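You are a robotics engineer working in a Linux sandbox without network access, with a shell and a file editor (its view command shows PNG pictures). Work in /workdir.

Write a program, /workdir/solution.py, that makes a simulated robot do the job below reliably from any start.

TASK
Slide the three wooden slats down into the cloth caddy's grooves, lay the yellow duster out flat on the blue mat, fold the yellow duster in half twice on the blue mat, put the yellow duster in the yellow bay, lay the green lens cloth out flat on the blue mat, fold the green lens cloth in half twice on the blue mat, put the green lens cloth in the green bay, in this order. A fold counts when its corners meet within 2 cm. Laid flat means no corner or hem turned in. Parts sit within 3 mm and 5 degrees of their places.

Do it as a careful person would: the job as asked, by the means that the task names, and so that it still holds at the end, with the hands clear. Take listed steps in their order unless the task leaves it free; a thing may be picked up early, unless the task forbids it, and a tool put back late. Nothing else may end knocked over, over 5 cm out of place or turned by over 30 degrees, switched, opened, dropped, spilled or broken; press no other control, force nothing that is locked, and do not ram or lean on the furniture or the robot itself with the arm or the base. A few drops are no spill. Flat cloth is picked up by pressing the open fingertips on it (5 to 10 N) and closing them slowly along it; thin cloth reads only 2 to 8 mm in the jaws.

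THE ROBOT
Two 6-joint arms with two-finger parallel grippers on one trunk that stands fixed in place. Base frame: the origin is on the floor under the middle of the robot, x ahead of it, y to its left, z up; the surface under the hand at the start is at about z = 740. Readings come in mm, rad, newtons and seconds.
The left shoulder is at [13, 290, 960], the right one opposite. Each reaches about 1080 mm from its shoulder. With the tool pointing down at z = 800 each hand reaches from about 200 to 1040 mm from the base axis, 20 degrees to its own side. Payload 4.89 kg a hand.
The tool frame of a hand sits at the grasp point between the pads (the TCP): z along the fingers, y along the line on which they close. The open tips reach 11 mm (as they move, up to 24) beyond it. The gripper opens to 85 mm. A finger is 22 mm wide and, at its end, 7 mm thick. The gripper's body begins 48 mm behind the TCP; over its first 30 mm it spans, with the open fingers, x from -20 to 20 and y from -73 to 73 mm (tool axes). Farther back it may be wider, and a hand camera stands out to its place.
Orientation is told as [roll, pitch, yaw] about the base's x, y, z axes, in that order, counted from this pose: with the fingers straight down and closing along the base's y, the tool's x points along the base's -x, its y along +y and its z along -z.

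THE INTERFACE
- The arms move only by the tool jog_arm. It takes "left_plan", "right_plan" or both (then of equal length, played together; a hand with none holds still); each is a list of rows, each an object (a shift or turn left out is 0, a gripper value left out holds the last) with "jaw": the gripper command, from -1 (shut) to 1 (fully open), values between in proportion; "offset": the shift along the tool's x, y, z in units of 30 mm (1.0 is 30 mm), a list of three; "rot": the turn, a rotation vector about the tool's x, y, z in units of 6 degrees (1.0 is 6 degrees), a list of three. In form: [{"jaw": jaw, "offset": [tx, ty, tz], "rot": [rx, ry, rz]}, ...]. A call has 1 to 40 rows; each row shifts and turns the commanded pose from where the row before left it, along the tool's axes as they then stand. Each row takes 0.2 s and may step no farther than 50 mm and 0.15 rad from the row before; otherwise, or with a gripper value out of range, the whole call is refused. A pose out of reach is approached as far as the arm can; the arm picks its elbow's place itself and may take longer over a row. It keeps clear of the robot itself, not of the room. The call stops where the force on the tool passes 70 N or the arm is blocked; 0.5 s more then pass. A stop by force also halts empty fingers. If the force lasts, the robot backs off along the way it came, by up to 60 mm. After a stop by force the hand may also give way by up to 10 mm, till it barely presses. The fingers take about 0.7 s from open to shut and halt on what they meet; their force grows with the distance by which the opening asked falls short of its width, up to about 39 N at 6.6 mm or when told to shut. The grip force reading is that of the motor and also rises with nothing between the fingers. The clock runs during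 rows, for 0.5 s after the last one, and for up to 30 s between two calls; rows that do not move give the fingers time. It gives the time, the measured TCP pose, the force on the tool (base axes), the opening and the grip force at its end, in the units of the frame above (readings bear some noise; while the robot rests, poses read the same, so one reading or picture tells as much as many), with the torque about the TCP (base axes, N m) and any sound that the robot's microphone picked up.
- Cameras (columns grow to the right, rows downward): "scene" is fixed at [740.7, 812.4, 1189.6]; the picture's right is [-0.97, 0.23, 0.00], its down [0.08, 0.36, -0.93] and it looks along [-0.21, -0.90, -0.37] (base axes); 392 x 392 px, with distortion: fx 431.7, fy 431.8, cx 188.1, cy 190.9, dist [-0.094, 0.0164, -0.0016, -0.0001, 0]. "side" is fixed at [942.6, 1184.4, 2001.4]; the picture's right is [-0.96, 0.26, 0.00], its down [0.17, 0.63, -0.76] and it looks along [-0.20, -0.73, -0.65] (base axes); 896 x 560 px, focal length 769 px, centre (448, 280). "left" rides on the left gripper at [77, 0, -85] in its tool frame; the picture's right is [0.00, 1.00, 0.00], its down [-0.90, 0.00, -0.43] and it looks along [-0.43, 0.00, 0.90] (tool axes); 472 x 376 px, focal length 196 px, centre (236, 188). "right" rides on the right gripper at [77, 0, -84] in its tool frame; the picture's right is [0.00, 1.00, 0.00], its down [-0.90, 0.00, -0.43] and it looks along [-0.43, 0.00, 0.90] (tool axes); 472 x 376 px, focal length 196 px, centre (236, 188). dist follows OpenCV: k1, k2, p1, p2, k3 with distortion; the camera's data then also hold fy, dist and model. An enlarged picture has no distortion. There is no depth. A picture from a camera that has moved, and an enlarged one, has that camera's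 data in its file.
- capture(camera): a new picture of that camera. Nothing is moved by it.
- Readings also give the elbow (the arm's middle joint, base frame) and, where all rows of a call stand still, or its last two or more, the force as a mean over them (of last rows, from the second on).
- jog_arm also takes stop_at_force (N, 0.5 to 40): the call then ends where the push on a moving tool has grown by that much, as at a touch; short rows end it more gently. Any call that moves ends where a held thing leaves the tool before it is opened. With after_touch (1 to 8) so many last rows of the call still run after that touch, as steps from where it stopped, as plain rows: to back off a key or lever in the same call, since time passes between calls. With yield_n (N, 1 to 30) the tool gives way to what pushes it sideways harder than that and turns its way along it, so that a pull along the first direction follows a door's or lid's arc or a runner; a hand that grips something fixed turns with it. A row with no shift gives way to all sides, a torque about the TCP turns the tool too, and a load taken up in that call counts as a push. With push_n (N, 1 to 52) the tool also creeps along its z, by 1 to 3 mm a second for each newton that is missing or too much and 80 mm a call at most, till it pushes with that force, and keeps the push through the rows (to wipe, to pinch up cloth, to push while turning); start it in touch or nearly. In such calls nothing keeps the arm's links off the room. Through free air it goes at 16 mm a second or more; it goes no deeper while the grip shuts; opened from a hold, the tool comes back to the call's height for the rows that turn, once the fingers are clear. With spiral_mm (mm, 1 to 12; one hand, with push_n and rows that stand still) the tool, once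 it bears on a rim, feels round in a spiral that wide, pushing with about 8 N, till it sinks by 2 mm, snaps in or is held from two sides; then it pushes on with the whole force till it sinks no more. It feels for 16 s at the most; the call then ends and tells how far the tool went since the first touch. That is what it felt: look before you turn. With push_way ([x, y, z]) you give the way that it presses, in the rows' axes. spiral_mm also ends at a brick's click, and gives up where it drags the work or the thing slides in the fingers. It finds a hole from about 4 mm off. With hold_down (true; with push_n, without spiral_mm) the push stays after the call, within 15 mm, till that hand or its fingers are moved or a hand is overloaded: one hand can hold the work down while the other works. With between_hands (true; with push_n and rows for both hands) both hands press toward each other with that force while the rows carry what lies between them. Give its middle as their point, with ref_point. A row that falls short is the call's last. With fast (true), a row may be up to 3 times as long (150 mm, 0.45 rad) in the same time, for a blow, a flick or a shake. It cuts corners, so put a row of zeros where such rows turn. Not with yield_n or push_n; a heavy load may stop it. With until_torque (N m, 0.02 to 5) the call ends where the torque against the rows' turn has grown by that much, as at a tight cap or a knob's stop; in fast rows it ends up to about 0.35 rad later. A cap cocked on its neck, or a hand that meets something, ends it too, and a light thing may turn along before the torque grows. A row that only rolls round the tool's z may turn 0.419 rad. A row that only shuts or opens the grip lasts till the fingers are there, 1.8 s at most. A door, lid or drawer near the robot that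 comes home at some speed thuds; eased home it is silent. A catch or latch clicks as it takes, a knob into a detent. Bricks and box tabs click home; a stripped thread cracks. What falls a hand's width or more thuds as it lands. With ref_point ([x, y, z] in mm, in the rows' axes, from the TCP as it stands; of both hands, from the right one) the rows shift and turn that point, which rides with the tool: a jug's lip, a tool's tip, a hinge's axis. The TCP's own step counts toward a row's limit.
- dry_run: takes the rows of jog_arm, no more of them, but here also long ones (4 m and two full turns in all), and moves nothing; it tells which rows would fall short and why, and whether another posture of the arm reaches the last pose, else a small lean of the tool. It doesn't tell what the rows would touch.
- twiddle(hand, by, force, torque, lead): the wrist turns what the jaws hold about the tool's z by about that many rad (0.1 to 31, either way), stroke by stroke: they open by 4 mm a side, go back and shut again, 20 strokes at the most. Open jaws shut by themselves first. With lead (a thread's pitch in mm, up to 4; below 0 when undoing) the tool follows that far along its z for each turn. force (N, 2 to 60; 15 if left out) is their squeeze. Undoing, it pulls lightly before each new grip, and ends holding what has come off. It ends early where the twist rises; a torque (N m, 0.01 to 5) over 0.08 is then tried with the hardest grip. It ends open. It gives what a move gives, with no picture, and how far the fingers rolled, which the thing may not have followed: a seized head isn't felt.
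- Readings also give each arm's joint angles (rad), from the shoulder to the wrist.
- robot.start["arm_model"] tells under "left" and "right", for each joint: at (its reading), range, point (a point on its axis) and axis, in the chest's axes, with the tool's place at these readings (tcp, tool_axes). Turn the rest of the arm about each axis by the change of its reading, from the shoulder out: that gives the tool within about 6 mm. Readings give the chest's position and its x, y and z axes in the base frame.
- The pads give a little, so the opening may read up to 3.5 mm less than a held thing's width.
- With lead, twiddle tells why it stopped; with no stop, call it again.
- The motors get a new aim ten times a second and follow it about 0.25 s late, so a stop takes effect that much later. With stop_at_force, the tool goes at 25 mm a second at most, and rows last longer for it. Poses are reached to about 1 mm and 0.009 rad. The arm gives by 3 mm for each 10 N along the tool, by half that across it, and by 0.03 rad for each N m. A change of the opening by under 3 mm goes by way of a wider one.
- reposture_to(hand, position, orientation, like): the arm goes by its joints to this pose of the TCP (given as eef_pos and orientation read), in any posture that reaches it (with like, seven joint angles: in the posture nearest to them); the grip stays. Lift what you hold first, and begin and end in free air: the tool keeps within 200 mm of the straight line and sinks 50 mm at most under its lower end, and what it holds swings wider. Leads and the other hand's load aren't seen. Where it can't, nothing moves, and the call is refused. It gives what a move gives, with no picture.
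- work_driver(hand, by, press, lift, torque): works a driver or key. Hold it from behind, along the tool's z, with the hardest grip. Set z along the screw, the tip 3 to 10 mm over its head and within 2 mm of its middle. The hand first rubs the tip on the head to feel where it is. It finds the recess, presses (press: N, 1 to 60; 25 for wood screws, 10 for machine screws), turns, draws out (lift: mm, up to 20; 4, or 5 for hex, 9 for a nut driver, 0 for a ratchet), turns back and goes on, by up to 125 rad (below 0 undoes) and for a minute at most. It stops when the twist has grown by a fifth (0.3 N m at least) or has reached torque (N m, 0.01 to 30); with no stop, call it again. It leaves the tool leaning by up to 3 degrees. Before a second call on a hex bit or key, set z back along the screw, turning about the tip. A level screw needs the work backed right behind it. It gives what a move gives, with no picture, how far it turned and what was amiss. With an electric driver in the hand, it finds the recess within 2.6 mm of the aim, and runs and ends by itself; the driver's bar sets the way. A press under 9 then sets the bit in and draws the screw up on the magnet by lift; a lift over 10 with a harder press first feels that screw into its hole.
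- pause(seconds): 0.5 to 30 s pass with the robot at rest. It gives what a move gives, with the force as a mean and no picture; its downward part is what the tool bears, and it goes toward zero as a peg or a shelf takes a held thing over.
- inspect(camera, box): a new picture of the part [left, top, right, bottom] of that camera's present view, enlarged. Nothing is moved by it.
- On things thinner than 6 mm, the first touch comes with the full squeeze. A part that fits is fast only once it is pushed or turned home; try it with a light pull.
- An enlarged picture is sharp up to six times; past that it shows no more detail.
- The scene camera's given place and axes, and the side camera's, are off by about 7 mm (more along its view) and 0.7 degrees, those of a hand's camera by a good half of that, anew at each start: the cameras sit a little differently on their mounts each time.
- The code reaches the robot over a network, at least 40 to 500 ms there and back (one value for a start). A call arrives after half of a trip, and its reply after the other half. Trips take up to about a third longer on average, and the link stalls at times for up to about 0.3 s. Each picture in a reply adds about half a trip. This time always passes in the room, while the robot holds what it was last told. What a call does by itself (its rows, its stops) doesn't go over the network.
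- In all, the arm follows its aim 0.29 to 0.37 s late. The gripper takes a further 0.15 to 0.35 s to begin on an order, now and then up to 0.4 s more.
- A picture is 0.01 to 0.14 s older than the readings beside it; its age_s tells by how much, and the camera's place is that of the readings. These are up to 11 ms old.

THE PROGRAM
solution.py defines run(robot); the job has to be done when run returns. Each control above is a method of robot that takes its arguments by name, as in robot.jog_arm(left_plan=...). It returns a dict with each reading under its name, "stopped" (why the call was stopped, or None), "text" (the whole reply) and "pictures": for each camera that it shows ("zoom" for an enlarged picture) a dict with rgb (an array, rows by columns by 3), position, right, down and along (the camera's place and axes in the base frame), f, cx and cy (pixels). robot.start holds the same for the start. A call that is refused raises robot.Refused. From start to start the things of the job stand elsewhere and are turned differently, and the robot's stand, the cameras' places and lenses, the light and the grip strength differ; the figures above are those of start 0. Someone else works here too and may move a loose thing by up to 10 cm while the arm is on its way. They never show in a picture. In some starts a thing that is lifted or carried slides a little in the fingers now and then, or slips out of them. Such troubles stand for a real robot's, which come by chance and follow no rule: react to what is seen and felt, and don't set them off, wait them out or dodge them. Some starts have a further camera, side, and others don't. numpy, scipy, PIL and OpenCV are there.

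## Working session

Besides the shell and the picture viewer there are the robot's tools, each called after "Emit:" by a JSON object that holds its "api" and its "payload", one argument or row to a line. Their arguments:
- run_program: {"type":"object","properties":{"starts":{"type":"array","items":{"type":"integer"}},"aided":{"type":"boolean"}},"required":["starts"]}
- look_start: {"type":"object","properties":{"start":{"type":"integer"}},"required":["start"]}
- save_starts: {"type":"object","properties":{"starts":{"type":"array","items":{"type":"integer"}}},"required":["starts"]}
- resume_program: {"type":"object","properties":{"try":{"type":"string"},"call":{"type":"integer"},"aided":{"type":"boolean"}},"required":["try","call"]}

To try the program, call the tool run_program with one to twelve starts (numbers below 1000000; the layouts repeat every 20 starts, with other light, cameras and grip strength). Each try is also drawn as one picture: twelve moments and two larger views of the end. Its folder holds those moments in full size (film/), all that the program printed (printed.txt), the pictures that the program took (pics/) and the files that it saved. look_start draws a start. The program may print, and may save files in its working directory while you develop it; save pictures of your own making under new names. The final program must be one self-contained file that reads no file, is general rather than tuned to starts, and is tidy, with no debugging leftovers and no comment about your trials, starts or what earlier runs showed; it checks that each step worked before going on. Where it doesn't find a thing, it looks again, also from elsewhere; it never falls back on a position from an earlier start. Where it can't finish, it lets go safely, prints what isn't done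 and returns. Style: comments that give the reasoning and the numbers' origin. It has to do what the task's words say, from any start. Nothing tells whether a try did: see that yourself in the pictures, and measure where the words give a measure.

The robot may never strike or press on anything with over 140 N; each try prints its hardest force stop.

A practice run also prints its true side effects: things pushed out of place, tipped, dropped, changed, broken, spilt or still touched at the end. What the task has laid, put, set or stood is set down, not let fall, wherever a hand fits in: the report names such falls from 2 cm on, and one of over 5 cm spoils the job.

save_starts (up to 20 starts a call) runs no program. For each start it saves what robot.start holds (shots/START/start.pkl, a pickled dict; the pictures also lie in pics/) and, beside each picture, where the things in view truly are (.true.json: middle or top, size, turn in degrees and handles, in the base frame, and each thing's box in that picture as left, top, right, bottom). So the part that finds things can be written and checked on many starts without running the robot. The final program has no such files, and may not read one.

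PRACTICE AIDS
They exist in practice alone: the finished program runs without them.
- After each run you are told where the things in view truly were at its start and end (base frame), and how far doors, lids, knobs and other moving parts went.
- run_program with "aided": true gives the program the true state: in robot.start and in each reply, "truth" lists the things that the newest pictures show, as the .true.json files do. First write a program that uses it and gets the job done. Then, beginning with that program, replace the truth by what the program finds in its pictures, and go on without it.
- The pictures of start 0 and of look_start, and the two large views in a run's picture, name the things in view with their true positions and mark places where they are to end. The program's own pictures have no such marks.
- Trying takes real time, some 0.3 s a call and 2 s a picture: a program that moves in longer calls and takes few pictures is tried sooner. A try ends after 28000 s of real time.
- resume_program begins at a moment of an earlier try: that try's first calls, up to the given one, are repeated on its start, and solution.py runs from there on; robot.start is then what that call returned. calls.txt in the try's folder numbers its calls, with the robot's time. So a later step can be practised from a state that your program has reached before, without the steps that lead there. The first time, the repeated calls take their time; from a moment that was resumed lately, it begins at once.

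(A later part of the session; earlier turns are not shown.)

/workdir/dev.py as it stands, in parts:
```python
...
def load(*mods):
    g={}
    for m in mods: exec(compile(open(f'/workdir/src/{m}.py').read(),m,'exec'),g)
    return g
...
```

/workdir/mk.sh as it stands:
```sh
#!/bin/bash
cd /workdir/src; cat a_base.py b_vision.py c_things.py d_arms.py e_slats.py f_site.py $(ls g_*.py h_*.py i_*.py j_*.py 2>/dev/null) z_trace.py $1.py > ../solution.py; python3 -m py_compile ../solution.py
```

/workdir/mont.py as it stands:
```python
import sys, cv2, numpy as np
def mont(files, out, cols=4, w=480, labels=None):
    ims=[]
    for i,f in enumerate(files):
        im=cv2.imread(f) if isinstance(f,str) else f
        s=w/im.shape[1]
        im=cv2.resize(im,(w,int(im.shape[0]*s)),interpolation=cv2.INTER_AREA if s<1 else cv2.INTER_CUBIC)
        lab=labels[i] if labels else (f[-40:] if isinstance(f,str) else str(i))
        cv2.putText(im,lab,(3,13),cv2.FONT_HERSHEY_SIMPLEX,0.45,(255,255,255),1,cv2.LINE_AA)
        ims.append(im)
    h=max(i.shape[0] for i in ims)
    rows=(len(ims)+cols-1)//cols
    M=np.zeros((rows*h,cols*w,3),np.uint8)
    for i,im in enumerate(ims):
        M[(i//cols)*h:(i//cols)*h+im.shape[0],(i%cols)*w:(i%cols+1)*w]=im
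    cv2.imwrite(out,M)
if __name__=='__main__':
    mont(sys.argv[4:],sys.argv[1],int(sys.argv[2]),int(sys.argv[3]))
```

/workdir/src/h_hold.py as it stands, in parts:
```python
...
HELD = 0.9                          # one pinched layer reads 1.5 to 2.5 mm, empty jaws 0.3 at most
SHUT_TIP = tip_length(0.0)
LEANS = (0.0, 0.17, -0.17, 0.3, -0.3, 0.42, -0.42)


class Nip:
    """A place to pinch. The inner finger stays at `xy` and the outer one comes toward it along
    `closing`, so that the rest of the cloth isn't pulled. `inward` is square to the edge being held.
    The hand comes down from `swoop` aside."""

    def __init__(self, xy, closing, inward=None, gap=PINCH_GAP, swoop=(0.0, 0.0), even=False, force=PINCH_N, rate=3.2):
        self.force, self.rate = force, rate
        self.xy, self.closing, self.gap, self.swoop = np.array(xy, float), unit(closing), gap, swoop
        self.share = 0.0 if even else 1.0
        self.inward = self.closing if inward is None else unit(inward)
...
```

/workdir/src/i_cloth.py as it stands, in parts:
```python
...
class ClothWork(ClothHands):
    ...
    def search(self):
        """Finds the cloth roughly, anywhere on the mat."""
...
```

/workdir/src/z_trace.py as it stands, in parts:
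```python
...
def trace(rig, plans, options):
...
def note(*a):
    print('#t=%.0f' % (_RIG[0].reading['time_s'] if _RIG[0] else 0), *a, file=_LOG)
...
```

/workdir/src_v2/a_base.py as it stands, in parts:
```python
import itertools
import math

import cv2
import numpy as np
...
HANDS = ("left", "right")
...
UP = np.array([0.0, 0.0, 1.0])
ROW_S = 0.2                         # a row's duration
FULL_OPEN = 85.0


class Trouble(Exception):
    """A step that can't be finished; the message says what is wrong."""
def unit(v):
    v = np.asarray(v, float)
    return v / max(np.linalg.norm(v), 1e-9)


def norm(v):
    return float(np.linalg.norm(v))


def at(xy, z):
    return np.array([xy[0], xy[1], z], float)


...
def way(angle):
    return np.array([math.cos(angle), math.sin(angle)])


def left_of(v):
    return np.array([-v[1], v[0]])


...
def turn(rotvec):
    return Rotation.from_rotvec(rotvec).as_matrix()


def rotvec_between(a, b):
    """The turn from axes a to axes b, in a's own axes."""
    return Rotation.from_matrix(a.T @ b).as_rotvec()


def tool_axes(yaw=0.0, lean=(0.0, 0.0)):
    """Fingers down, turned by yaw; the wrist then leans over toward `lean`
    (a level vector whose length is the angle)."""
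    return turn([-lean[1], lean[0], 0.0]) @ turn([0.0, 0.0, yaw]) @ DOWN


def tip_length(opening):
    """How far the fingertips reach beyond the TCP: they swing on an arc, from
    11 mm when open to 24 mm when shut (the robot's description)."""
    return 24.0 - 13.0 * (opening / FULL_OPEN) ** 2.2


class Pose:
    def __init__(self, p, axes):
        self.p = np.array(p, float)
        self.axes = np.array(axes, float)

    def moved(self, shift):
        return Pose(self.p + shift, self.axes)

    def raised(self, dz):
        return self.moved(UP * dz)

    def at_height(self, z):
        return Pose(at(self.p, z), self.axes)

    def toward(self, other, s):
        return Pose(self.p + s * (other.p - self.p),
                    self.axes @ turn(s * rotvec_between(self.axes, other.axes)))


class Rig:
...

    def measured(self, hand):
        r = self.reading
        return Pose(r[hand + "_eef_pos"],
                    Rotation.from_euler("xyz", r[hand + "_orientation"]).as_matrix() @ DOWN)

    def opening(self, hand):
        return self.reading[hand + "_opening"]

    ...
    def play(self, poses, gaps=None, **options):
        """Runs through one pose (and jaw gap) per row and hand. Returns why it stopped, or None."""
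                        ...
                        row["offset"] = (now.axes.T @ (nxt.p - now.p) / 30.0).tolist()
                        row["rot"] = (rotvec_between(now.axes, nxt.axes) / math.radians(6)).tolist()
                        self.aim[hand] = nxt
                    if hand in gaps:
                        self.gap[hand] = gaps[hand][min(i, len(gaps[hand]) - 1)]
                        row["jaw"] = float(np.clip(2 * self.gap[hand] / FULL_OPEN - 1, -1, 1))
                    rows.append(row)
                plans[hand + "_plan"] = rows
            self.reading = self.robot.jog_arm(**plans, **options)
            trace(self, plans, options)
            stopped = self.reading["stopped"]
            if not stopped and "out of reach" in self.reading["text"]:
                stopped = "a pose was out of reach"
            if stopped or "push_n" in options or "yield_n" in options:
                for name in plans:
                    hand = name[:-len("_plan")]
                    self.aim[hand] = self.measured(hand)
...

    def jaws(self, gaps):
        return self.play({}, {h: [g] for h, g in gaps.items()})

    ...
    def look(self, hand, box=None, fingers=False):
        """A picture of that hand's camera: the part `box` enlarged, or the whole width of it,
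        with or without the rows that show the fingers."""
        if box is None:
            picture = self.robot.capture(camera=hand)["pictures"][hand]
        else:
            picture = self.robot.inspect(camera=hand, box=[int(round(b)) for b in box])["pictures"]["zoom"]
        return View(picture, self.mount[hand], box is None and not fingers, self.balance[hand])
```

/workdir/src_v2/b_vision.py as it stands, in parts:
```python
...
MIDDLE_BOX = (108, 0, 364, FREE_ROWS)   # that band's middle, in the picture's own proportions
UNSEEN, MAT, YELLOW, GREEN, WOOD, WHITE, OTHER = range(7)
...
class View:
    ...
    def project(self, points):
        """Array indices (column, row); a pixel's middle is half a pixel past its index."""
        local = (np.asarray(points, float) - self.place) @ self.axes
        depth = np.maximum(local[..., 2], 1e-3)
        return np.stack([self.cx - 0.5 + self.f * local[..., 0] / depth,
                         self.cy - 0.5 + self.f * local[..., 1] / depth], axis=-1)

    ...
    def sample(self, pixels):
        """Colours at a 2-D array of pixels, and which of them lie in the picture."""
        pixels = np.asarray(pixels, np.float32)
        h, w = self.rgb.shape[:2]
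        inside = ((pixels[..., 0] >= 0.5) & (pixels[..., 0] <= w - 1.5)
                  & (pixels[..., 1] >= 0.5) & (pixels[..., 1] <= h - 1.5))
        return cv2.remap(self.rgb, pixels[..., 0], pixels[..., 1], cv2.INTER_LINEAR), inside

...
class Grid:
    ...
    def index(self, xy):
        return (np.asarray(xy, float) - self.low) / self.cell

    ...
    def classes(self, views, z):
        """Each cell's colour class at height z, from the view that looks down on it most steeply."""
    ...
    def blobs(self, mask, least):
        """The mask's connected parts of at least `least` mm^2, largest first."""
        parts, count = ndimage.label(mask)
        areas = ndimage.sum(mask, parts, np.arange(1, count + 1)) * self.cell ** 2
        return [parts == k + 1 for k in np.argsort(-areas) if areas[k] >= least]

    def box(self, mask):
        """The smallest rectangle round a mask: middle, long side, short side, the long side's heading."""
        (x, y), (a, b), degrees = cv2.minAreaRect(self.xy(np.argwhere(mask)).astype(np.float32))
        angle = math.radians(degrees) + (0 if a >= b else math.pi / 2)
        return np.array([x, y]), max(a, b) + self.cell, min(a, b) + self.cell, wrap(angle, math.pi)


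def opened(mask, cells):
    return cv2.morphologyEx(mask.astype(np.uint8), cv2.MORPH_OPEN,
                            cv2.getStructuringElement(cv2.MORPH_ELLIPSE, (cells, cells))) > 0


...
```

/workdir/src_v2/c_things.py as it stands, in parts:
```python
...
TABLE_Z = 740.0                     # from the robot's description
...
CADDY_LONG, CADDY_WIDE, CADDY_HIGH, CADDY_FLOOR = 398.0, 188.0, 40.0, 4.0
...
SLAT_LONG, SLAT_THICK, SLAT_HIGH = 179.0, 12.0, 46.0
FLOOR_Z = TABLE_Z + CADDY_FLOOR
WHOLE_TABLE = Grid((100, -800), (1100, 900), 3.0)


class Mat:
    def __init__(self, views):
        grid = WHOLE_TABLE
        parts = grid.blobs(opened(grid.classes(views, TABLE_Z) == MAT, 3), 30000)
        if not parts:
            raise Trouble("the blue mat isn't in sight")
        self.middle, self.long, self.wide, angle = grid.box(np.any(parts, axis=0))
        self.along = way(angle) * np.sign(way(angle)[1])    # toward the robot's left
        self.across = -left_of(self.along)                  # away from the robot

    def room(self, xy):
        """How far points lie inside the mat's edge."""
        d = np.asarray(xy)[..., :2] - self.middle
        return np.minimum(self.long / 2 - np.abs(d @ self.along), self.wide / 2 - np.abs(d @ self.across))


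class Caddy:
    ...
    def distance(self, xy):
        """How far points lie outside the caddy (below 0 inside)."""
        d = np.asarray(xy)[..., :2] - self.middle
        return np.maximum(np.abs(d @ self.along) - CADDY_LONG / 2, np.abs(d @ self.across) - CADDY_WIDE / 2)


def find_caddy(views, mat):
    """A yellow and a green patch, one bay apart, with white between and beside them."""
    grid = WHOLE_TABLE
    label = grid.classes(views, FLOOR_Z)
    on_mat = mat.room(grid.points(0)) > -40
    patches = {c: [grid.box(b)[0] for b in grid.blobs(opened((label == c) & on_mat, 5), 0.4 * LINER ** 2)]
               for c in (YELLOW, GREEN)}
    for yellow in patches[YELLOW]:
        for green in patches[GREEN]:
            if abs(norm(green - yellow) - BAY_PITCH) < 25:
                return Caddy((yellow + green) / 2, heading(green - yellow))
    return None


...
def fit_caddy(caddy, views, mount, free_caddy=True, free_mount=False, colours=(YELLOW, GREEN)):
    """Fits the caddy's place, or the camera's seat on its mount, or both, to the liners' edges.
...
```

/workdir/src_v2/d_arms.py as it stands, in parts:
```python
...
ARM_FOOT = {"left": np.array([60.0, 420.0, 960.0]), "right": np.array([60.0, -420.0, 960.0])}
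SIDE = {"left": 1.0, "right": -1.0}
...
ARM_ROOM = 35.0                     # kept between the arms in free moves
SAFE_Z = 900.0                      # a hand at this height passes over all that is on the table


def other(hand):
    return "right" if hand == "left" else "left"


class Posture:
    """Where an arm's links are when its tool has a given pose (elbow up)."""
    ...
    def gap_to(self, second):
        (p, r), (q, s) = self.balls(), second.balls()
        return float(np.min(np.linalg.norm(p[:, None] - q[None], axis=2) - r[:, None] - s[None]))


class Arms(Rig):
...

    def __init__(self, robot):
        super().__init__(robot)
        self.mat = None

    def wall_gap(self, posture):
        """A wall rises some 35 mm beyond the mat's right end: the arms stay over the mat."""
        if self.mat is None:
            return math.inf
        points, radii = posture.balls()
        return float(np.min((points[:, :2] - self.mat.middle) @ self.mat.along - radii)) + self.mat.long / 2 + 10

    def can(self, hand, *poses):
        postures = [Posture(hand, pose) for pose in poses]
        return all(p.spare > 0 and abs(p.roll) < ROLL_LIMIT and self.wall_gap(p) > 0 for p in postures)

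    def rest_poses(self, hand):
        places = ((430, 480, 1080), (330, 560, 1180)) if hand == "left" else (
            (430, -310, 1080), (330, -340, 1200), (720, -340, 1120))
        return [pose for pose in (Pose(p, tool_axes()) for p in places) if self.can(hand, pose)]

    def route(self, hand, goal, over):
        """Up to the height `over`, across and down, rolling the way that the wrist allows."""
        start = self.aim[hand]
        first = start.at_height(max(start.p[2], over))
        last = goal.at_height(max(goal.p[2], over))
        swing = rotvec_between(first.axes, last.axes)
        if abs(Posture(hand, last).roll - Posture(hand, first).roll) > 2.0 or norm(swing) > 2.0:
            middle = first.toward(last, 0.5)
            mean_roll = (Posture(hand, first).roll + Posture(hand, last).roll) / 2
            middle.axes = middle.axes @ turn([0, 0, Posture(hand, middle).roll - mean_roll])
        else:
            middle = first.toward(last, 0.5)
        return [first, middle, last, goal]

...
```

```bash
cd /workdir; cat > t12.py <<'EOF'
import json,glob,cv2,numpy as np,math
ims=[]
for n in range(20):
    T={}
    for f in glob.glob('/workdir/shots/%d/pics/*.true.json'%n):
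        for t in json.load(open(f))['things']: T[t['name']]=t
    if n==0: print(json.dumps(T,indent=0)[:2500].replace('\n',' '))
    im=np.full((260,480,3),255,np.uint8)
    P=lambda p:(int((750-p[1])*0.32),int((1000-p[0])*0.32))
    for k,t in T.items():
        c=t.get('top') or t.get('middle')
        if 'corners' in t:
            cv2.polylines(im,[np.array([P(p) for p in t['corners']])],True,(0,200,200) if 'yellow' in k else (0,160,0) if 'green' in k else (0,0,255),1)
        elif 'size' in t and c:
            a=math.radians(t.get('yaw',0)); u=np.array([math.cos(a),math.sin(a)]); v=np.array([-u[1],u[0]]); s=t['size']
            cv2.polylines(im,[np.array([P(np.array(c[:2])+i*u*s[0]/2+j*v*s[1]/2) for i,j in((1,1),(1,-1),(-1,-1),(-1,1))])],True,(0,80,160) if 'slat' in k else (120,120,120),1)
    cv2.putText(im,str(n),(5,20),0,0.6,(0,0,0),1)
    ims.append(im)
cv2.imwrite('v/m.png',np.vstack([np.hstack(ims[i:i+4]) for i in range(0,20,4)]))
EOF
python3 t12.py
```

```text
{ "cloth caddy": { "name": "cloth caddy", "centre": [ 635.0, -200.0, 760.0 ], "size": [ 188.0, 398.0, 40.0 ], "yaw": -90.0, "tilt": 0, "foot_top_z": [ 740.0, 780.0 ], "box": [ 0, 68, 152, 258 ] }, "caddy slat": { "name": "caddy slat", "centre": [ 633.0, 29.0, 763.0 ], "size": [ 179.0, 12.0, 46.0 ], "yaw": 88.0, "tilt": 0, "foot_top_z": [ 740.0, 786.0 ], "box": [ 154, 172, 246, 188 ] }, "yellow duster": { "name": "yellow duster", "centre": [ 554.0, 263.0, 754.0 ], "corners": [ [ 476.0, 272.0, 752.0 ], [ 537.0, 140.0, 741.0 ], [ 674.0, 238.0, 741.0 ], [ 606.0, 349.0, 752.0 ] ], "top_z": 798.0, "box": [ 257, 95, 367, 193 ] }, "blue mat": { "name": "blue mat", "top": [ 670.0, 100.0, 740.0 ], "size": [ 1300.0, 540.0 ], "yaw": 90.0 }, "yellow bay": { "name": "yellow bay", "top": [ 541.0, -200.0, 744.0 ],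 "size": [ 176.0, 176.0 ], "yaw": 0.0 }, "green lens cloth": { "name": "green lens cloth", "centre": [ 592.0, -436.0, 756.0 ], "corners": [ [ 479.0, -420.0, 741.0 ], [ 484.0, -501.0, 761.0 ], [ 686.0, -417.0, 741.0 ], [ 672.0, -368.0, 749.0 ] ], "top_z": 796.0, "box": [ 0, 162, 26, 197 ] }, "green bay": { "name": "green bay", "top": [ 729.0, -200.0, 744.0 ], "size": [ 176.0, 176.0 ], "yaw": 0.0 } }
```

```bash
cd /workdir; cat > t12.py <<'EOF'
import json,glob,cv2,numpy as np,math
ims=[]
for n in range(20):
    T={}
    for f in glob.glob('/workdir/shots/%d/pics/*.true.json'%n):
        for t in json.load(open(f))['things']: T[t['name']+str(t.get('centre',''))]=t
    im=np.full((260,480,3),255,np.uint8)
    P=lambda p:(int((750-p[1])*0.32),int((1000-p[0])*0.32))
    for k,t in T.items():
        c=t.get('top') or t.get('centre')
        if 'corners' in t:
            cv2.fillPoly(im,[cv2.convexHull(np.array([P(p) for p in t['corners']]))],(100,230,230) if 'yellow' in k else (100,200,100) if 'green' in k else (150,150,255))
    for k,t in T.items():
        c=t.get('top') or t.get('centre')
        if 'size' in t and c and 'corners' not in t:
            a=math.radians(t.get('yaw',0)); u=np.array([math.cos(a),math.sin(a)]); v=np.array([-u[1],u[0]]); s=t['size']
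            if 'caddy' in k and 'slat' not in k: pass
            cv2.polylines(im,[np.array([P(np.array(c[:2])+i*u*s[0]/2+j*v*s[1]/2) for i,j in((1,1),(1,-1),(-1,-1),(-1,1))])],True,(0,80,160) if 'slat' in k else (120,120,120),1)
    cv2.putText(im,str(n),(5,20),0,0.6,(0,0,0),1)
    ims.append(im)
cv2.imwrite('v/m.png',np.vstack([np.hstack(ims[i:i+4]) for i in range(0,20,4)]))
EOF
python3 t12.py; python3 mont.py v/m2.png 4 448 $(for n in 0 1 2 3 4 5 6 7 8 9 10 11; do ls shots/$n/pics/000_right.png; done)
```

```text
(no output)
```

View /workdir/v/m.png

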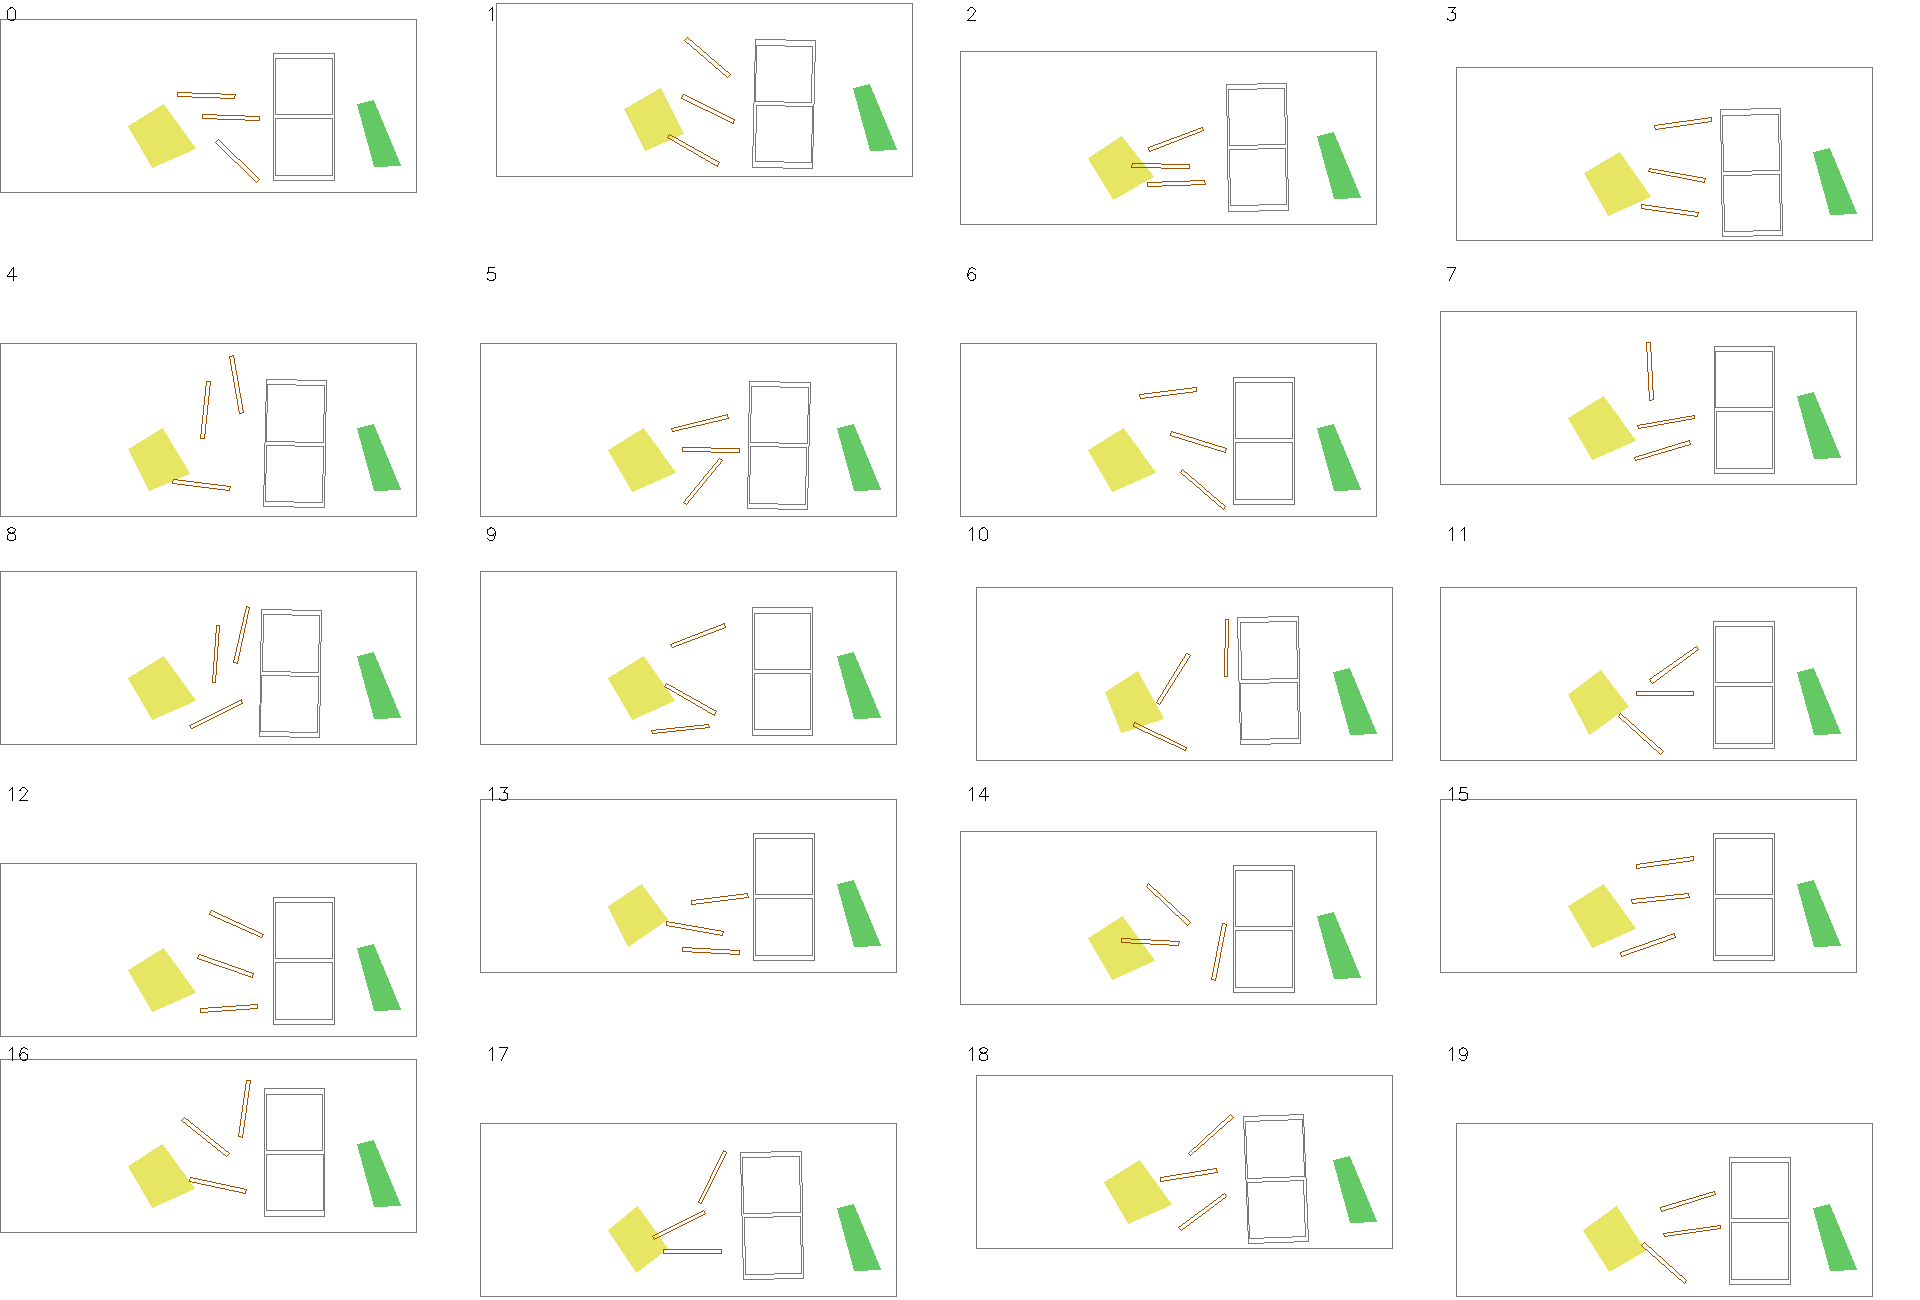

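```bash
cd /workdir; ls runs/02*/o*bay*.png | head -40; grep -h 'stopped in row' runs/024*/log.txt | grep 'left the' | cut -c1-260 | head -5; python3 mont.py v/m.png 4 400 $(ls runs/023*/o*bay*.png | head -16)
```

```text
runs/021_start16/o16_bay.png
runs/021_start16/o17_bay.png
runs/023_start0/o23_bay.png
runs/023_start0/o24_bay.png
runs/023_start0/o49_bay.png
runs/023_start0/o50_bay.png
runs/023_start1/o21_bay.png
runs/023_start1/o22_bay.png
runs/023_start1/o46_bay.png
runs/023_start1/o47_bay.png
runs/023_start12/o25_bay.png
runs/023_start12/o26_bay.png
runs/023_start12/o46_bay.png
runs/023_start12/o47_bay.png
runs/023_start3/o15_bay.png
runs/023_start3/o16_bay.png
runs/023_start3/o35_bay.png
runs/023_start3/o36_bay.png
   t=233.3 w=1286 r n14 p[585.1 178.5 764.1] e[0.2 0.3 0.4] F[ 0.4 -0.1  9.7] o12.4 |  {'push_n': 10} stopped in row 7 (right hand): the held thing left the tool; the commanded pose is now the measured one
   t=393.4 w=1768 r n4 p[589.6 166.7 787.8] e[  0.1  -0.4 -26.2] F[ 0.  -0.3  0.7] o0.2 |   stopped in row 3 (right hand): the held thing left the tool; the commanded pose is now the measured one
   t=399.5 w=1957 l n26 p[668.1 273.5 767.8] e[ 0.3 -0.2  2.4] F[-0.1 -0.4  5.3] o5.8 |  {'push_n': 5} stopped in row 20 (left hand): the held thing left the tool; the commanded pose is now the measured one
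   t=206.3 w=1149 r n26 p[598.9 288.4 767.1] e[-0.5 -0.2  1.9] F[-0.  -0.4  5.1] o5.3 |  {'push_n': 5} stopped in row 20 (right hand): the held thing left the tool; the commanded pose is now the measured one
   t=353.7 w=1733 l n14 p[664.9 276.3 767. ] e[0.3 0.3 2.2] F[ 0.3 -0.4 10.2] o4.1 |  {'push_n': 10} stopped in row 10 (left hand): the held thing left the tool; the commanded pose is now the measured one
```

View /workdir/v/m.png

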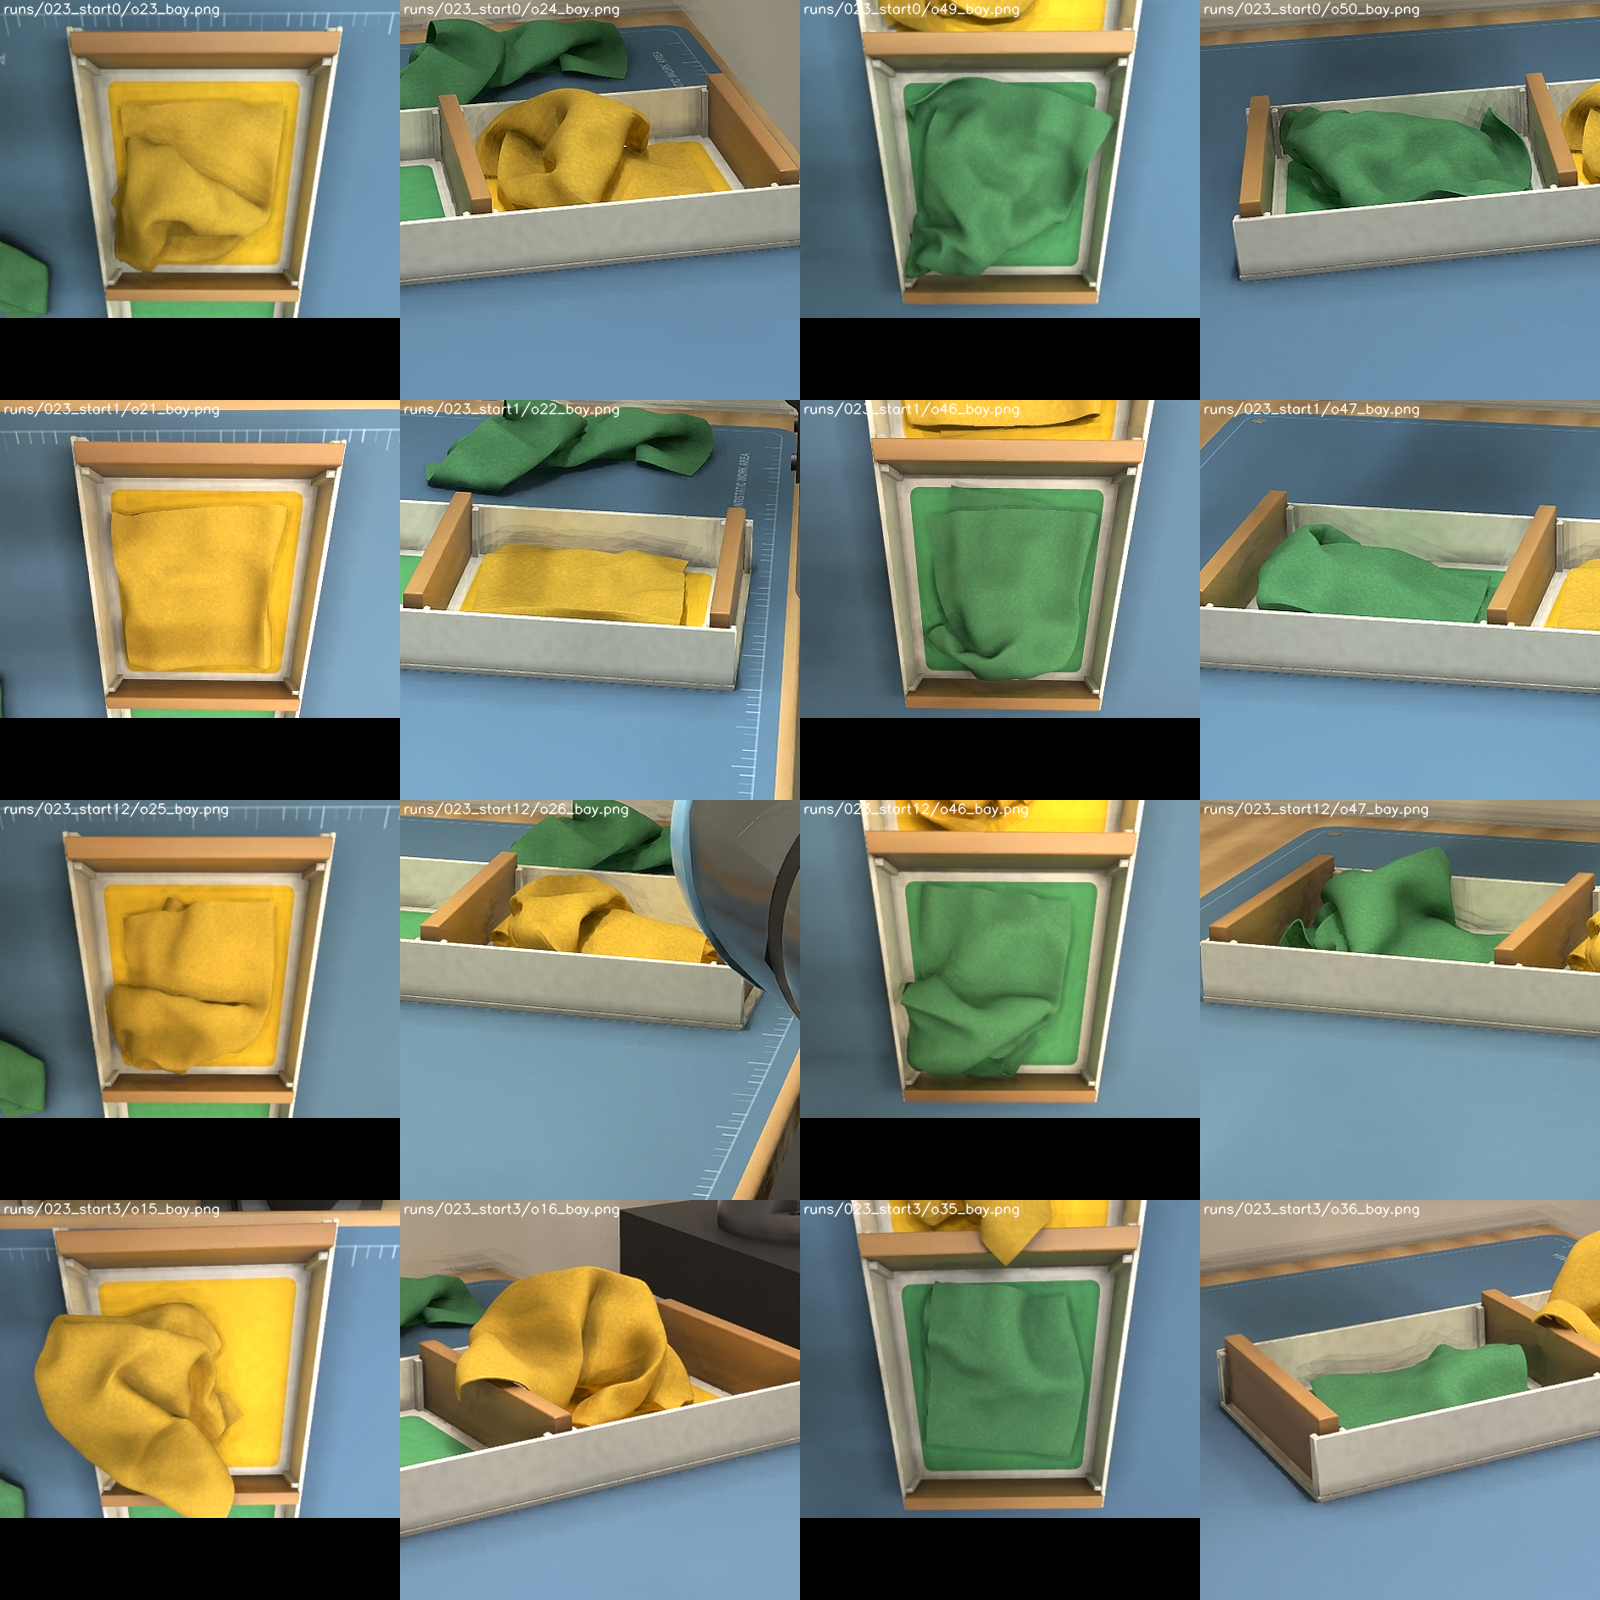

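```bash
cd /workdir; rm -rf src_v3; cp -r src src_v3; cd src; mkdir -p old; mv exp*.py old/
python3 - <<'EOF'
s=open('a_base.py').read()
s=s.replace('''import itertools
import math

import cv2''','''"""Fits three slats into a caddy, then lays out, folds twice and stows two cloths.

All seeing is done with the hand cameras, which are trued up on the caddy's liners. Lengths are in
mm and angles in rad, in the base frame.
"""
import itertools
import math
import re

import cv2''')
s=s.replace('''FULL_OPEN = 85.0
''','''FULL_OPEN = 85.0
SLIPPED = "left the tool"           # how the robot tells that a held thing is gone
''')
a=s.index('    def __init__(self, robot):'); b=s.index('    def measured(')
s=s[:a]+'''    def __init__(self, robot):
        self.robot = robot
        self.reading = robot.start
        self.aim = {h: self.measured(h) for h in HANDS}
        self.gap = dict.fromkeys(HANDS, FULL_OPEN)
        self.row = 0                # the row in which the last stopped move ended
        self.mount = {h: np.zeros(6) for h in HANDS}
        self.balance = {h: np.ones(3) for h in HANDS}

    def call(self, control, **arguments):
        try:
            return getattr(self.robot, control)(**arguments)
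        except self.robot.Refused as refusal:
            self.aim = {h: self.measured(h) for h in HANDS}
            raise Trouble(f"{control} was refused: {refusal}") from None

'''+s[b:]
a=s.index('            self.reading = self.robot.jog_arm'); b=s.index('    def jaws(')
s=s[:a]+'''            self.reading = self.call("jog_arm", **plans, **options)
            trace(self, plans, options)  #dev
            stopped = self.reading["stopped"]
            if not stopped and "out of reach" in self.reading["text"]:
                stopped = "a pose was out of reach"
            if stopped or "push_n" in options:
                self.aim.update({h: self.measured(h) for h in set(poses) | set(gaps)})
            if stopped:
                row = re.search(r"stopped in row (\\d+)", self.reading["text"])
                self.row = first + (int(row.group(1)) if row else len(rows)) - 1
                self.gap.update({h: g[min(self.row, len(g) - 1)] for h, g in gaps.items()})
                return stopped
        return None

    def move(self, goals, speed=200.0, gaps=None, still=0, **options):
        """Each hand in `goals` goes through its list of poses, the hands keeping in step.
        The last rows slow down, since the arm misses its aim in proportion to its speed.
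        If a held thing slips, the move goes on; the opening tells of it afterward."""
        paths = {h: [self.aim[h]] + (g if isinstance(g, list) else [g]) for h, g in goals.items()}
        legs = len(next(iter(paths.values()))) - 1
        step = min(speed * ROW_S, 48.0)     # a row may go 50 mm and turn 0.15 rad
        cost = [max(max(norm(p[i + 1].p - p[i].p) / step,
                        norm(rotvec_between(p[i].axes, p[i + 1].axes)) / 0.145, 1e-6)
                    for p in paths.values()) for i in range(legs)]
        marks = np.concatenate([[0.0], np.cumsum(cost)])
        ease = [0.4, 0.15] if step > 12 else []
        steps = np.array([1.0] * max(1, math.ceil(marks[-1] - sum(ease))) + ease)
        along = np.interp(np.cumsum(steps) / steps.sum() * marks[-1], marks, np.arange(legs + 1))
        legs_at = np.minimum(along.astype(int), legs - 1)
        poses = {h: [p[k].toward(p[k + 1], s - k) for k, s in zip(legs_at, along)] + [p[-1]] * still
                 for h, p in paths.items()}
        stopped = self.play(poses, {h: [g] for h, g in (gaps or {}).items()}, **options)
        if stopped and SLIPPED in stopped:
            return self.move({h: p[min(self.row, len(p) - 1):] for h, p in poses.items()}, speed, gaps, **options)
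        return stopped

'''+s[b:]
s=s.replace('self.robot.capture(camera=hand)','self.call("capture", camera=hand)')
s=s.replace('self.robot.inspect(camera=hand, box=[int(round(b)) for b in box])','self.call("inspect", camera=hand, box=list(box))')
s=s.replace('''    def raised(self, dz):''','''    def backed(self, distance):
        return self.moved(-distance * self.axes[:, 2])

    def raised(self, dz):''')
s=s.replace('''class Pose:
''','''SHUT_TIP = tip_length(0.0)
HALF_FINGER = 11.0
# A finger's shape, read off the hand's picture: height over the tip, half width, thickness.
FINGER_SHAPE = np.array([(0, 11, 8), (15, 11, 8), (30, 11, 8), (38, 12, 13), (45, 20, 27), (52, 20, 32), (70, 20, 45)])


def on_tips(point, axes):
    """The pose in which the shut fingertips rest at `point`; leaning, they stand on a corner."""
    return Pose(point + UP * (HALF_FINGER * abs(axes[2, 0]) + 7 * abs(axes[2, 1])) - SHUT_TIP * axes[:, 2], axes)


class Pose:
''')
open('a_base.py','w').write(s)

s=open('d_arms.py').read()
a=s.index('    def route(self'); 
s=s[:a]+'''    def best_rest(self, idle, poses):
        """Where the idle hand can wait while the other goes through these poses, and the room left."""
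        postures = [Posture(other(idle), pose) for pose in poses]
        rooms = [(rest, min(Posture(idle, rest).gap_to(p) for p in postures)) for rest in self.rest_poses(idle)]
        return max(rooms, key=lambda pair: min(pair[1], 2 * ARM_ROOM))

    def route(self, hand, goal, over):
        """Up to the height `over`, across and down, rolling the way that the wrist allows and
        bowing outward where the straight way would fold the arm up too far."""
        start = self.aim[hand]
        first = start.at_height(max(start.p[2], over))
        last = goal.at_height(max(goal.p[2], over))
        middle = first.toward(last, 0.5)
        rolls = [Posture(hand, pose).roll for pose in (first, last)]
        if abs(rolls[1] - rolls[0]) > 2.0 or norm(rotvec_between(first.axes, last.axes)) > 2.0:
            middle.axes = middle.axes @ turn([0, 0, Posture(hand, middle).roll - sum(rolls) / 2])
        middle = max((middle.moved((bow, 0, 0)) for bow in (0, 60, 120)), key=lambda pose: min(
            0, *(Posture(hand, pose.toward(end, s)).spare for end in (first, last) for s in (0, 0.5))))
        return [first, middle, last, goal]

    def route_gap(self, routes):
        paths = {h: [self.aim[h]] + routes.get(h, [self.aim[h]] * 4) for h in HANDS}
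        return min(Posture("left", paths["left"][i].toward(paths["left"][i + 1], s))
                   .gap_to(Posture("right", paths["right"][i].toward(paths["right"][i + 1], s)))
                   for i in range(4) for s in (0.33, 0.67, 1.0))

    def go_home(self):
        """Each hand goes back to its own side, first the one that has more room to do so."""
        routes = {h: self.route(h, self.rest_poses(h)[0], SAFE_Z) for h in HANDS}
        for hand in sorted(HANDS, key=lambda h: -self.route_gap({h: routes[h]})):
            if self.move({hand: routes[hand]}) and self.aim[hand].p[2] > SAFE_Z - 40:
                self.reading = self.call("reposture_to", hand=hand, position=routes[hand][-1].p.tolist(),
                                         orientation=[0.0, 0.0, 0.0], like=list(self.robot.start[hand + "_joint angles"]))
                self.aim[hand] = self.measured(hand)

    def travel(self, goals, over=SAFE_Z, gaps=None, still=0, aside=False, later=()):
        """Takes hands through free air. A hand that has no goal makes room if it is in the way, or
        if `aside` asks for that; it then also keeps clear of the other hand's `later` poses."""
        for attempt in range(3):
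            routes = {h: self.route(h, g, over) for h, g in goals.items()}
            if len(goals) == 1 and (aside or self.route_gap(routes) < ARM_ROOM):
                hand, = goals
                idle = other(hand)
                routes[idle] = self.route(idle, self.best_rest(idle, routes[hand] + list(later))[0], SAFE_Z)
                if self.route_gap(routes) < ARM_ROOM:
                    self.move({idle: routes.pop(idle)}, speed=FREE_SPEED)
            elif attempt == 0 and self.route_gap(routes) < 0:
                self.go_home()
                continue
            stopped = self.move(routes, speed=FREE_SPEED, gaps=gaps, still=still)
            if not stopped or all(norm(self.aim[h].p - g.p) < 4 for h, g in goals.items()):
                return
            note("TRAVEL STOPPED", stopped)  #dev
            self.go_home()
        raise Trouble("a free move was stopped: " + stopped)

    def view_pose(self, hand, target, height, yaws=(0.0,), aslant=(0.0, 0.0)):
        """A pose from which the point `target` is in the middle of the band that the fingers
        leave free. That middle lies 6 degrees ahead of the tool's z; the camera sits 77 mm
        behind the TCP and 85 mm above it. What is too far or too near is looked at aslant."""
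        homeward = unit(ARM_FOOT[hand][:2] - target[:2])
        for slant, yaw, toward in itertools.product((0.0, 0.15, 0.3, 0.45, 0.6), yaws,
                                                    (homeward, -homeward, np.array([0.0, -SIDE[hand]]))):
            axes = tool_axes(yaw, aslant + slant * toward)
            ray = axes @ np.array([-0.105, 0.0, 1.0])
            pose = Pose(target + ray * height / ray[2] - axes @ np.array([77.0, 0.0, -85.0]), axes)
            if self.can(hand, pose):
                return pose
        return None

    def look_at(self, target, height, hands=HANDS, box=MIDDLE_BOX, **manner):
        """A view of `target` by the nearest of these hands that can get one."""
        for hand in sorted(hands, key=lambda h: norm((target - ARM_FOOT[h])[:2])):
            pose = self.view_pose(hand, target, height, **manner)
            if pose is not None:
                self.travel({hand: pose}, still=1, aside=True)
                return self.look(hand, box)
        raise Trouble("no hand can look there")

    def clear_hands(self):
        """Lowers whatever is still held till it touches down, lets go and takes both hands away."""
        full = [h for h in HANDS if self.gap[h] == 0 and self.opening(h) > 0.6]
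        if full:
            self.move({h: self.aim[h].at_height(TABLE_Z + SHUT_TIP) for h in full}, speed=25, stop_at_force=5)
            self.jaws({h: min(self.opening(h) + 20, FULL_OPEN) for h in full})
        self.go_home()
'''
s=s.replace('''SAFE_Z = 900.0                      # a hand at this height passes over all that is on the table
''','''SAFE_Z = 900.0                      # a hand at this height passes over all that is on the table
FREE_SPEED = 240.0                  # about the most that plain rows allow
''')
s=s.replace('''        places = ((430, 480, 1080), (330, 560, 1180)) if hand == "left" else (
            (430, -310, 1080), (330, -340, 1200), (720, -340, 1120))
        return [pose for pose in (Pose(p, tool_axes()) for p in places) if self.can(hand, pose)]
''','''        places = ((430, 480, 1080), (330, 560, 1180)) if hand == "left" else (
            (430, -310, 1080), (330, -340, 1200), (720, -340, 1120))
        poses = [Pose(p, tool_axes()) for p in places]
        return [pose for pose in poses if self.can(hand, pose)] or poses[:1]
''')
open('d_arms.py','w').write(s)
EOF
cat > e_site.py <<'EOF'


# ---------------------------------------------------------------- the work place

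class Site:
    """Finds the mat and the caddy, and trues the hand cameras up on the caddy's liners."""

    def __init__(self, arms):
        self.arms = arms
        self.mat = self.caddy = None
        self.views = {h: [] for h in HANDS}

    def all_views(self):
        return self.views["left"] + self.views["right"]

    def survey(self, height=1120.0):
        """Both hands look down on the table from near and from far."""
        self.views = {h: [] for h in HANDS}
        rows = (400.0, 690.0) if self.mat is None else (self.mat.middle[0] - 90, min(self.mat.middle[0] + 130, 740))
        for x in rows:
            self.arms.travel({h: Pose((x, 200 * SIDE[h], height), tool_axes()) for h in HANDS},
                             gaps=dict.fromkeys(HANDS, FULL_OPEN), still=1)
            for hand in HANDS:
                self.views[hand].append(self.arms.look(hand))
        return self.all_views()

    def locate(self):
        for height in (1120.0, 1200.0, 1050.0):
            views = self.survey(height)
            self.mat = self.arms.mat = find_mat(views)
            self.caddy = self.mat and find_caddy(views, self.mat)
            if self.caddy is not None and self.calibrate():
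                self.mat = self.arms.mat = find_mat(views) or self.mat
                return
        raise Trouble("the mat with the caddy wasn't found")

    def calibrate(self):
        """Views from opposite sides part the camera's offset from the caddy's place; views from
        its two ends part the camera's twist from the caddy's."""
        arms, quarter = self.arms, math.pi / 2
        views = {h: list(self.views[h]) for h in HANDS}
        spots = {"left": ((0, -quarter, 290), (-60, 0, 380)),
                 "right": ((90, quarter, 240), (-90, quarter, 240), (0, 0, 400), (-90, -quarter, 240), (90, -quarter, 240))}
        for hand in HANDS:
            for along, yaw, height in spots[hand]:
                pose = arms.view_pose(hand, at(self.caddy.middle + along * self.caddy.along, FLOOR_Z), height, (yaw,))
                if pose is not None:
                    arms.travel({hand: pose}, still=2)
                    views[hand].append(arms.look(hand))
        for hand in ("right", "left"):
            caddy, mount, scatter = fit_caddy(self.caddy, views[hand], arms.mount[hand], hand == "right", True)
            note("calibrated", hand, caddy.middle, round(math.degrees(caddy.angle), 2), mount[:3], np.degrees(mount[3:]), round(scatter, 2))  #dev
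            # Six times the stated error of a mount can only be a false fit.
            if scatter > 0.8 or norm(mount[:3]) > 25 or norm(mount[3:]) > 0.04:
                return False
            self.caddy, arms.mount[hand] = caddy, mount
            # The floor between the liners is the white that takes out each camera's colour cast.
            strip = np.c_[caddy.middle + np.linspace(-50, 50, 21)[:, None] * caddy.across, np.full(21, FLOOR_Z)]
            whites = [rgb[inside] for rgb, inside in (v.sample(v.project(strip[None])) for v in views[hand])]
            white = np.median(np.concatenate(whites), axis=0)
            gain = np.clip(white[1] / white * np.exp([0.03, 0.0, -0.11]), 0.8, 1.25)
            arms.balance[hand] = arms.balance[hand] * gain
            for view in views[hand]:
                view.rgb *= gain.astype(np.float32)
        return True

    def check_caddy(self, view, colours=(YELLOW, GREEN)):
        """Brings the caddy's place up to date from a view of the right hand. False if it isn't there."""
        caddy, _, scatter = fit_caddy(self.caddy, [view], self.arms.mount["right"], colours=colours)
        note("caddy", caddy.middle, round(math.degrees(caddy.angle), 2), round(scatter, 2))  #dev
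        if scatter < 0.6:
            self.caddy = caddy
        return scatter < 0.6

    def see_caddy(self, place, height, colours=(YELLOW, GREEN), yaw=0.0):
        """Looks down on the spot `place` mm along the caddy and brings the caddy's place up to date
        from the liners of these colours. If it has been moved, it is sought from higher up."""
        for above in (560, 640, None):
            view = self.arms.look_at(at(self.caddy.middle + place * self.caddy.along, FLOOR_Z), height,
                                     ("right",), None, yaws=(yaw, 0.0))
            if self.check_caddy(view, colours):
                return view
            if above:
                wide = self.arms.look_at(at(self.caddy.middle, FLOOR_Z), above, ("right",), None, yaws=(-math.pi / 2, 0.0))
                self.caddy = find_caddy([wide], self.mat) or self.caddy
        raise Trouble("the caddy wasn't found again")

    def free_map(self, *ignored):
        """How far each spot of WHOLE_TABLE is from the things of the last survey, leaving out those
        of the `ignored` colours. The mat's edge counts less and the caddy more than other things."""
        points = WHOLE_TABLE.points(TABLE_Z)
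        on_mat = self.mat.room(points)
        label = WHOLE_TABLE.classes(self.all_views(), TABLE_Z)
        things = opened(~np.isin(label, (MAT, UNSEEN) + ignored), 7) & (on_mat > 15)
        things[0, 0] = True
        return np.minimum.reduce([on_mat + 25, self.caddy.distance(points) - 15,
                                  ndimage.distance_transform_edt(~things) * WHOLE_TABLE.cell])
EOF
rm f_site.py
python3 - <<'EOF'
s=open('c_things.py').read()
a=s.index('class Mat:'); b=s.index('    def room(')
s=s[:a]+'''class Mat:
    def __init__(self, middle, long, wide, angle):
        self.middle, self.long, self.wide = middle, long, wide
        self.along = way(angle) * np.sign(way(angle)[1])    # toward the robot's left
        self.across = -left_of(self.along)                  # away from the robot

'''+s[b:]
s=s.replace('''def find_caddy(views, mat):''','''def find_mat(views):
    parts = WHOLE_TABLE.blobs(opened(WHOLE_TABLE.classes(views, TABLE_Z) == MAT, 3), 30000)
    return Mat(*WHOLE_TABLE.box(np.any(parts, axis=0))) if parts else None


def find_caddy(views, mat):''')
s=s.replace('''FLOOR_Z = TABLE_Z + CADDY_FLOOR
''','''FLOOR_Z, RIM_Z = TABLE_Z + CADDY_FLOOR, TABLE_Z + CADDY_HIGH
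''')
open('c_things.py','w').write(s)
EOF
grep -n "joint angles" ../runs/023_start4/calls.txt | head -2; python3 -c "
import pickle; d=pickle.load(open('../shots/0/start.pkl','rb')); print(d.keys(), d['left_joint angles'])"
```

```text
dict_keys(['stopped', 'text', 'time_s', 'left_eef_pos', 'left_orientation', 'left_wrist_force', 'left_torque', 'left_opening', 'left_gripper_force', 'left_joint angles', 'left_elbow', 'right_eef_pos', 'right_orientation', 'right_wrist_force', 'right_torque', 'right_opening', 'right_gripper_force', 'right_joint angles', 'right_elbow', 'chest position', 'chest axes', 'pictures', 'arm_model']) [0.349, 0.213, 0.0, 1.576, 1.787, 1.571, 0.351]
```

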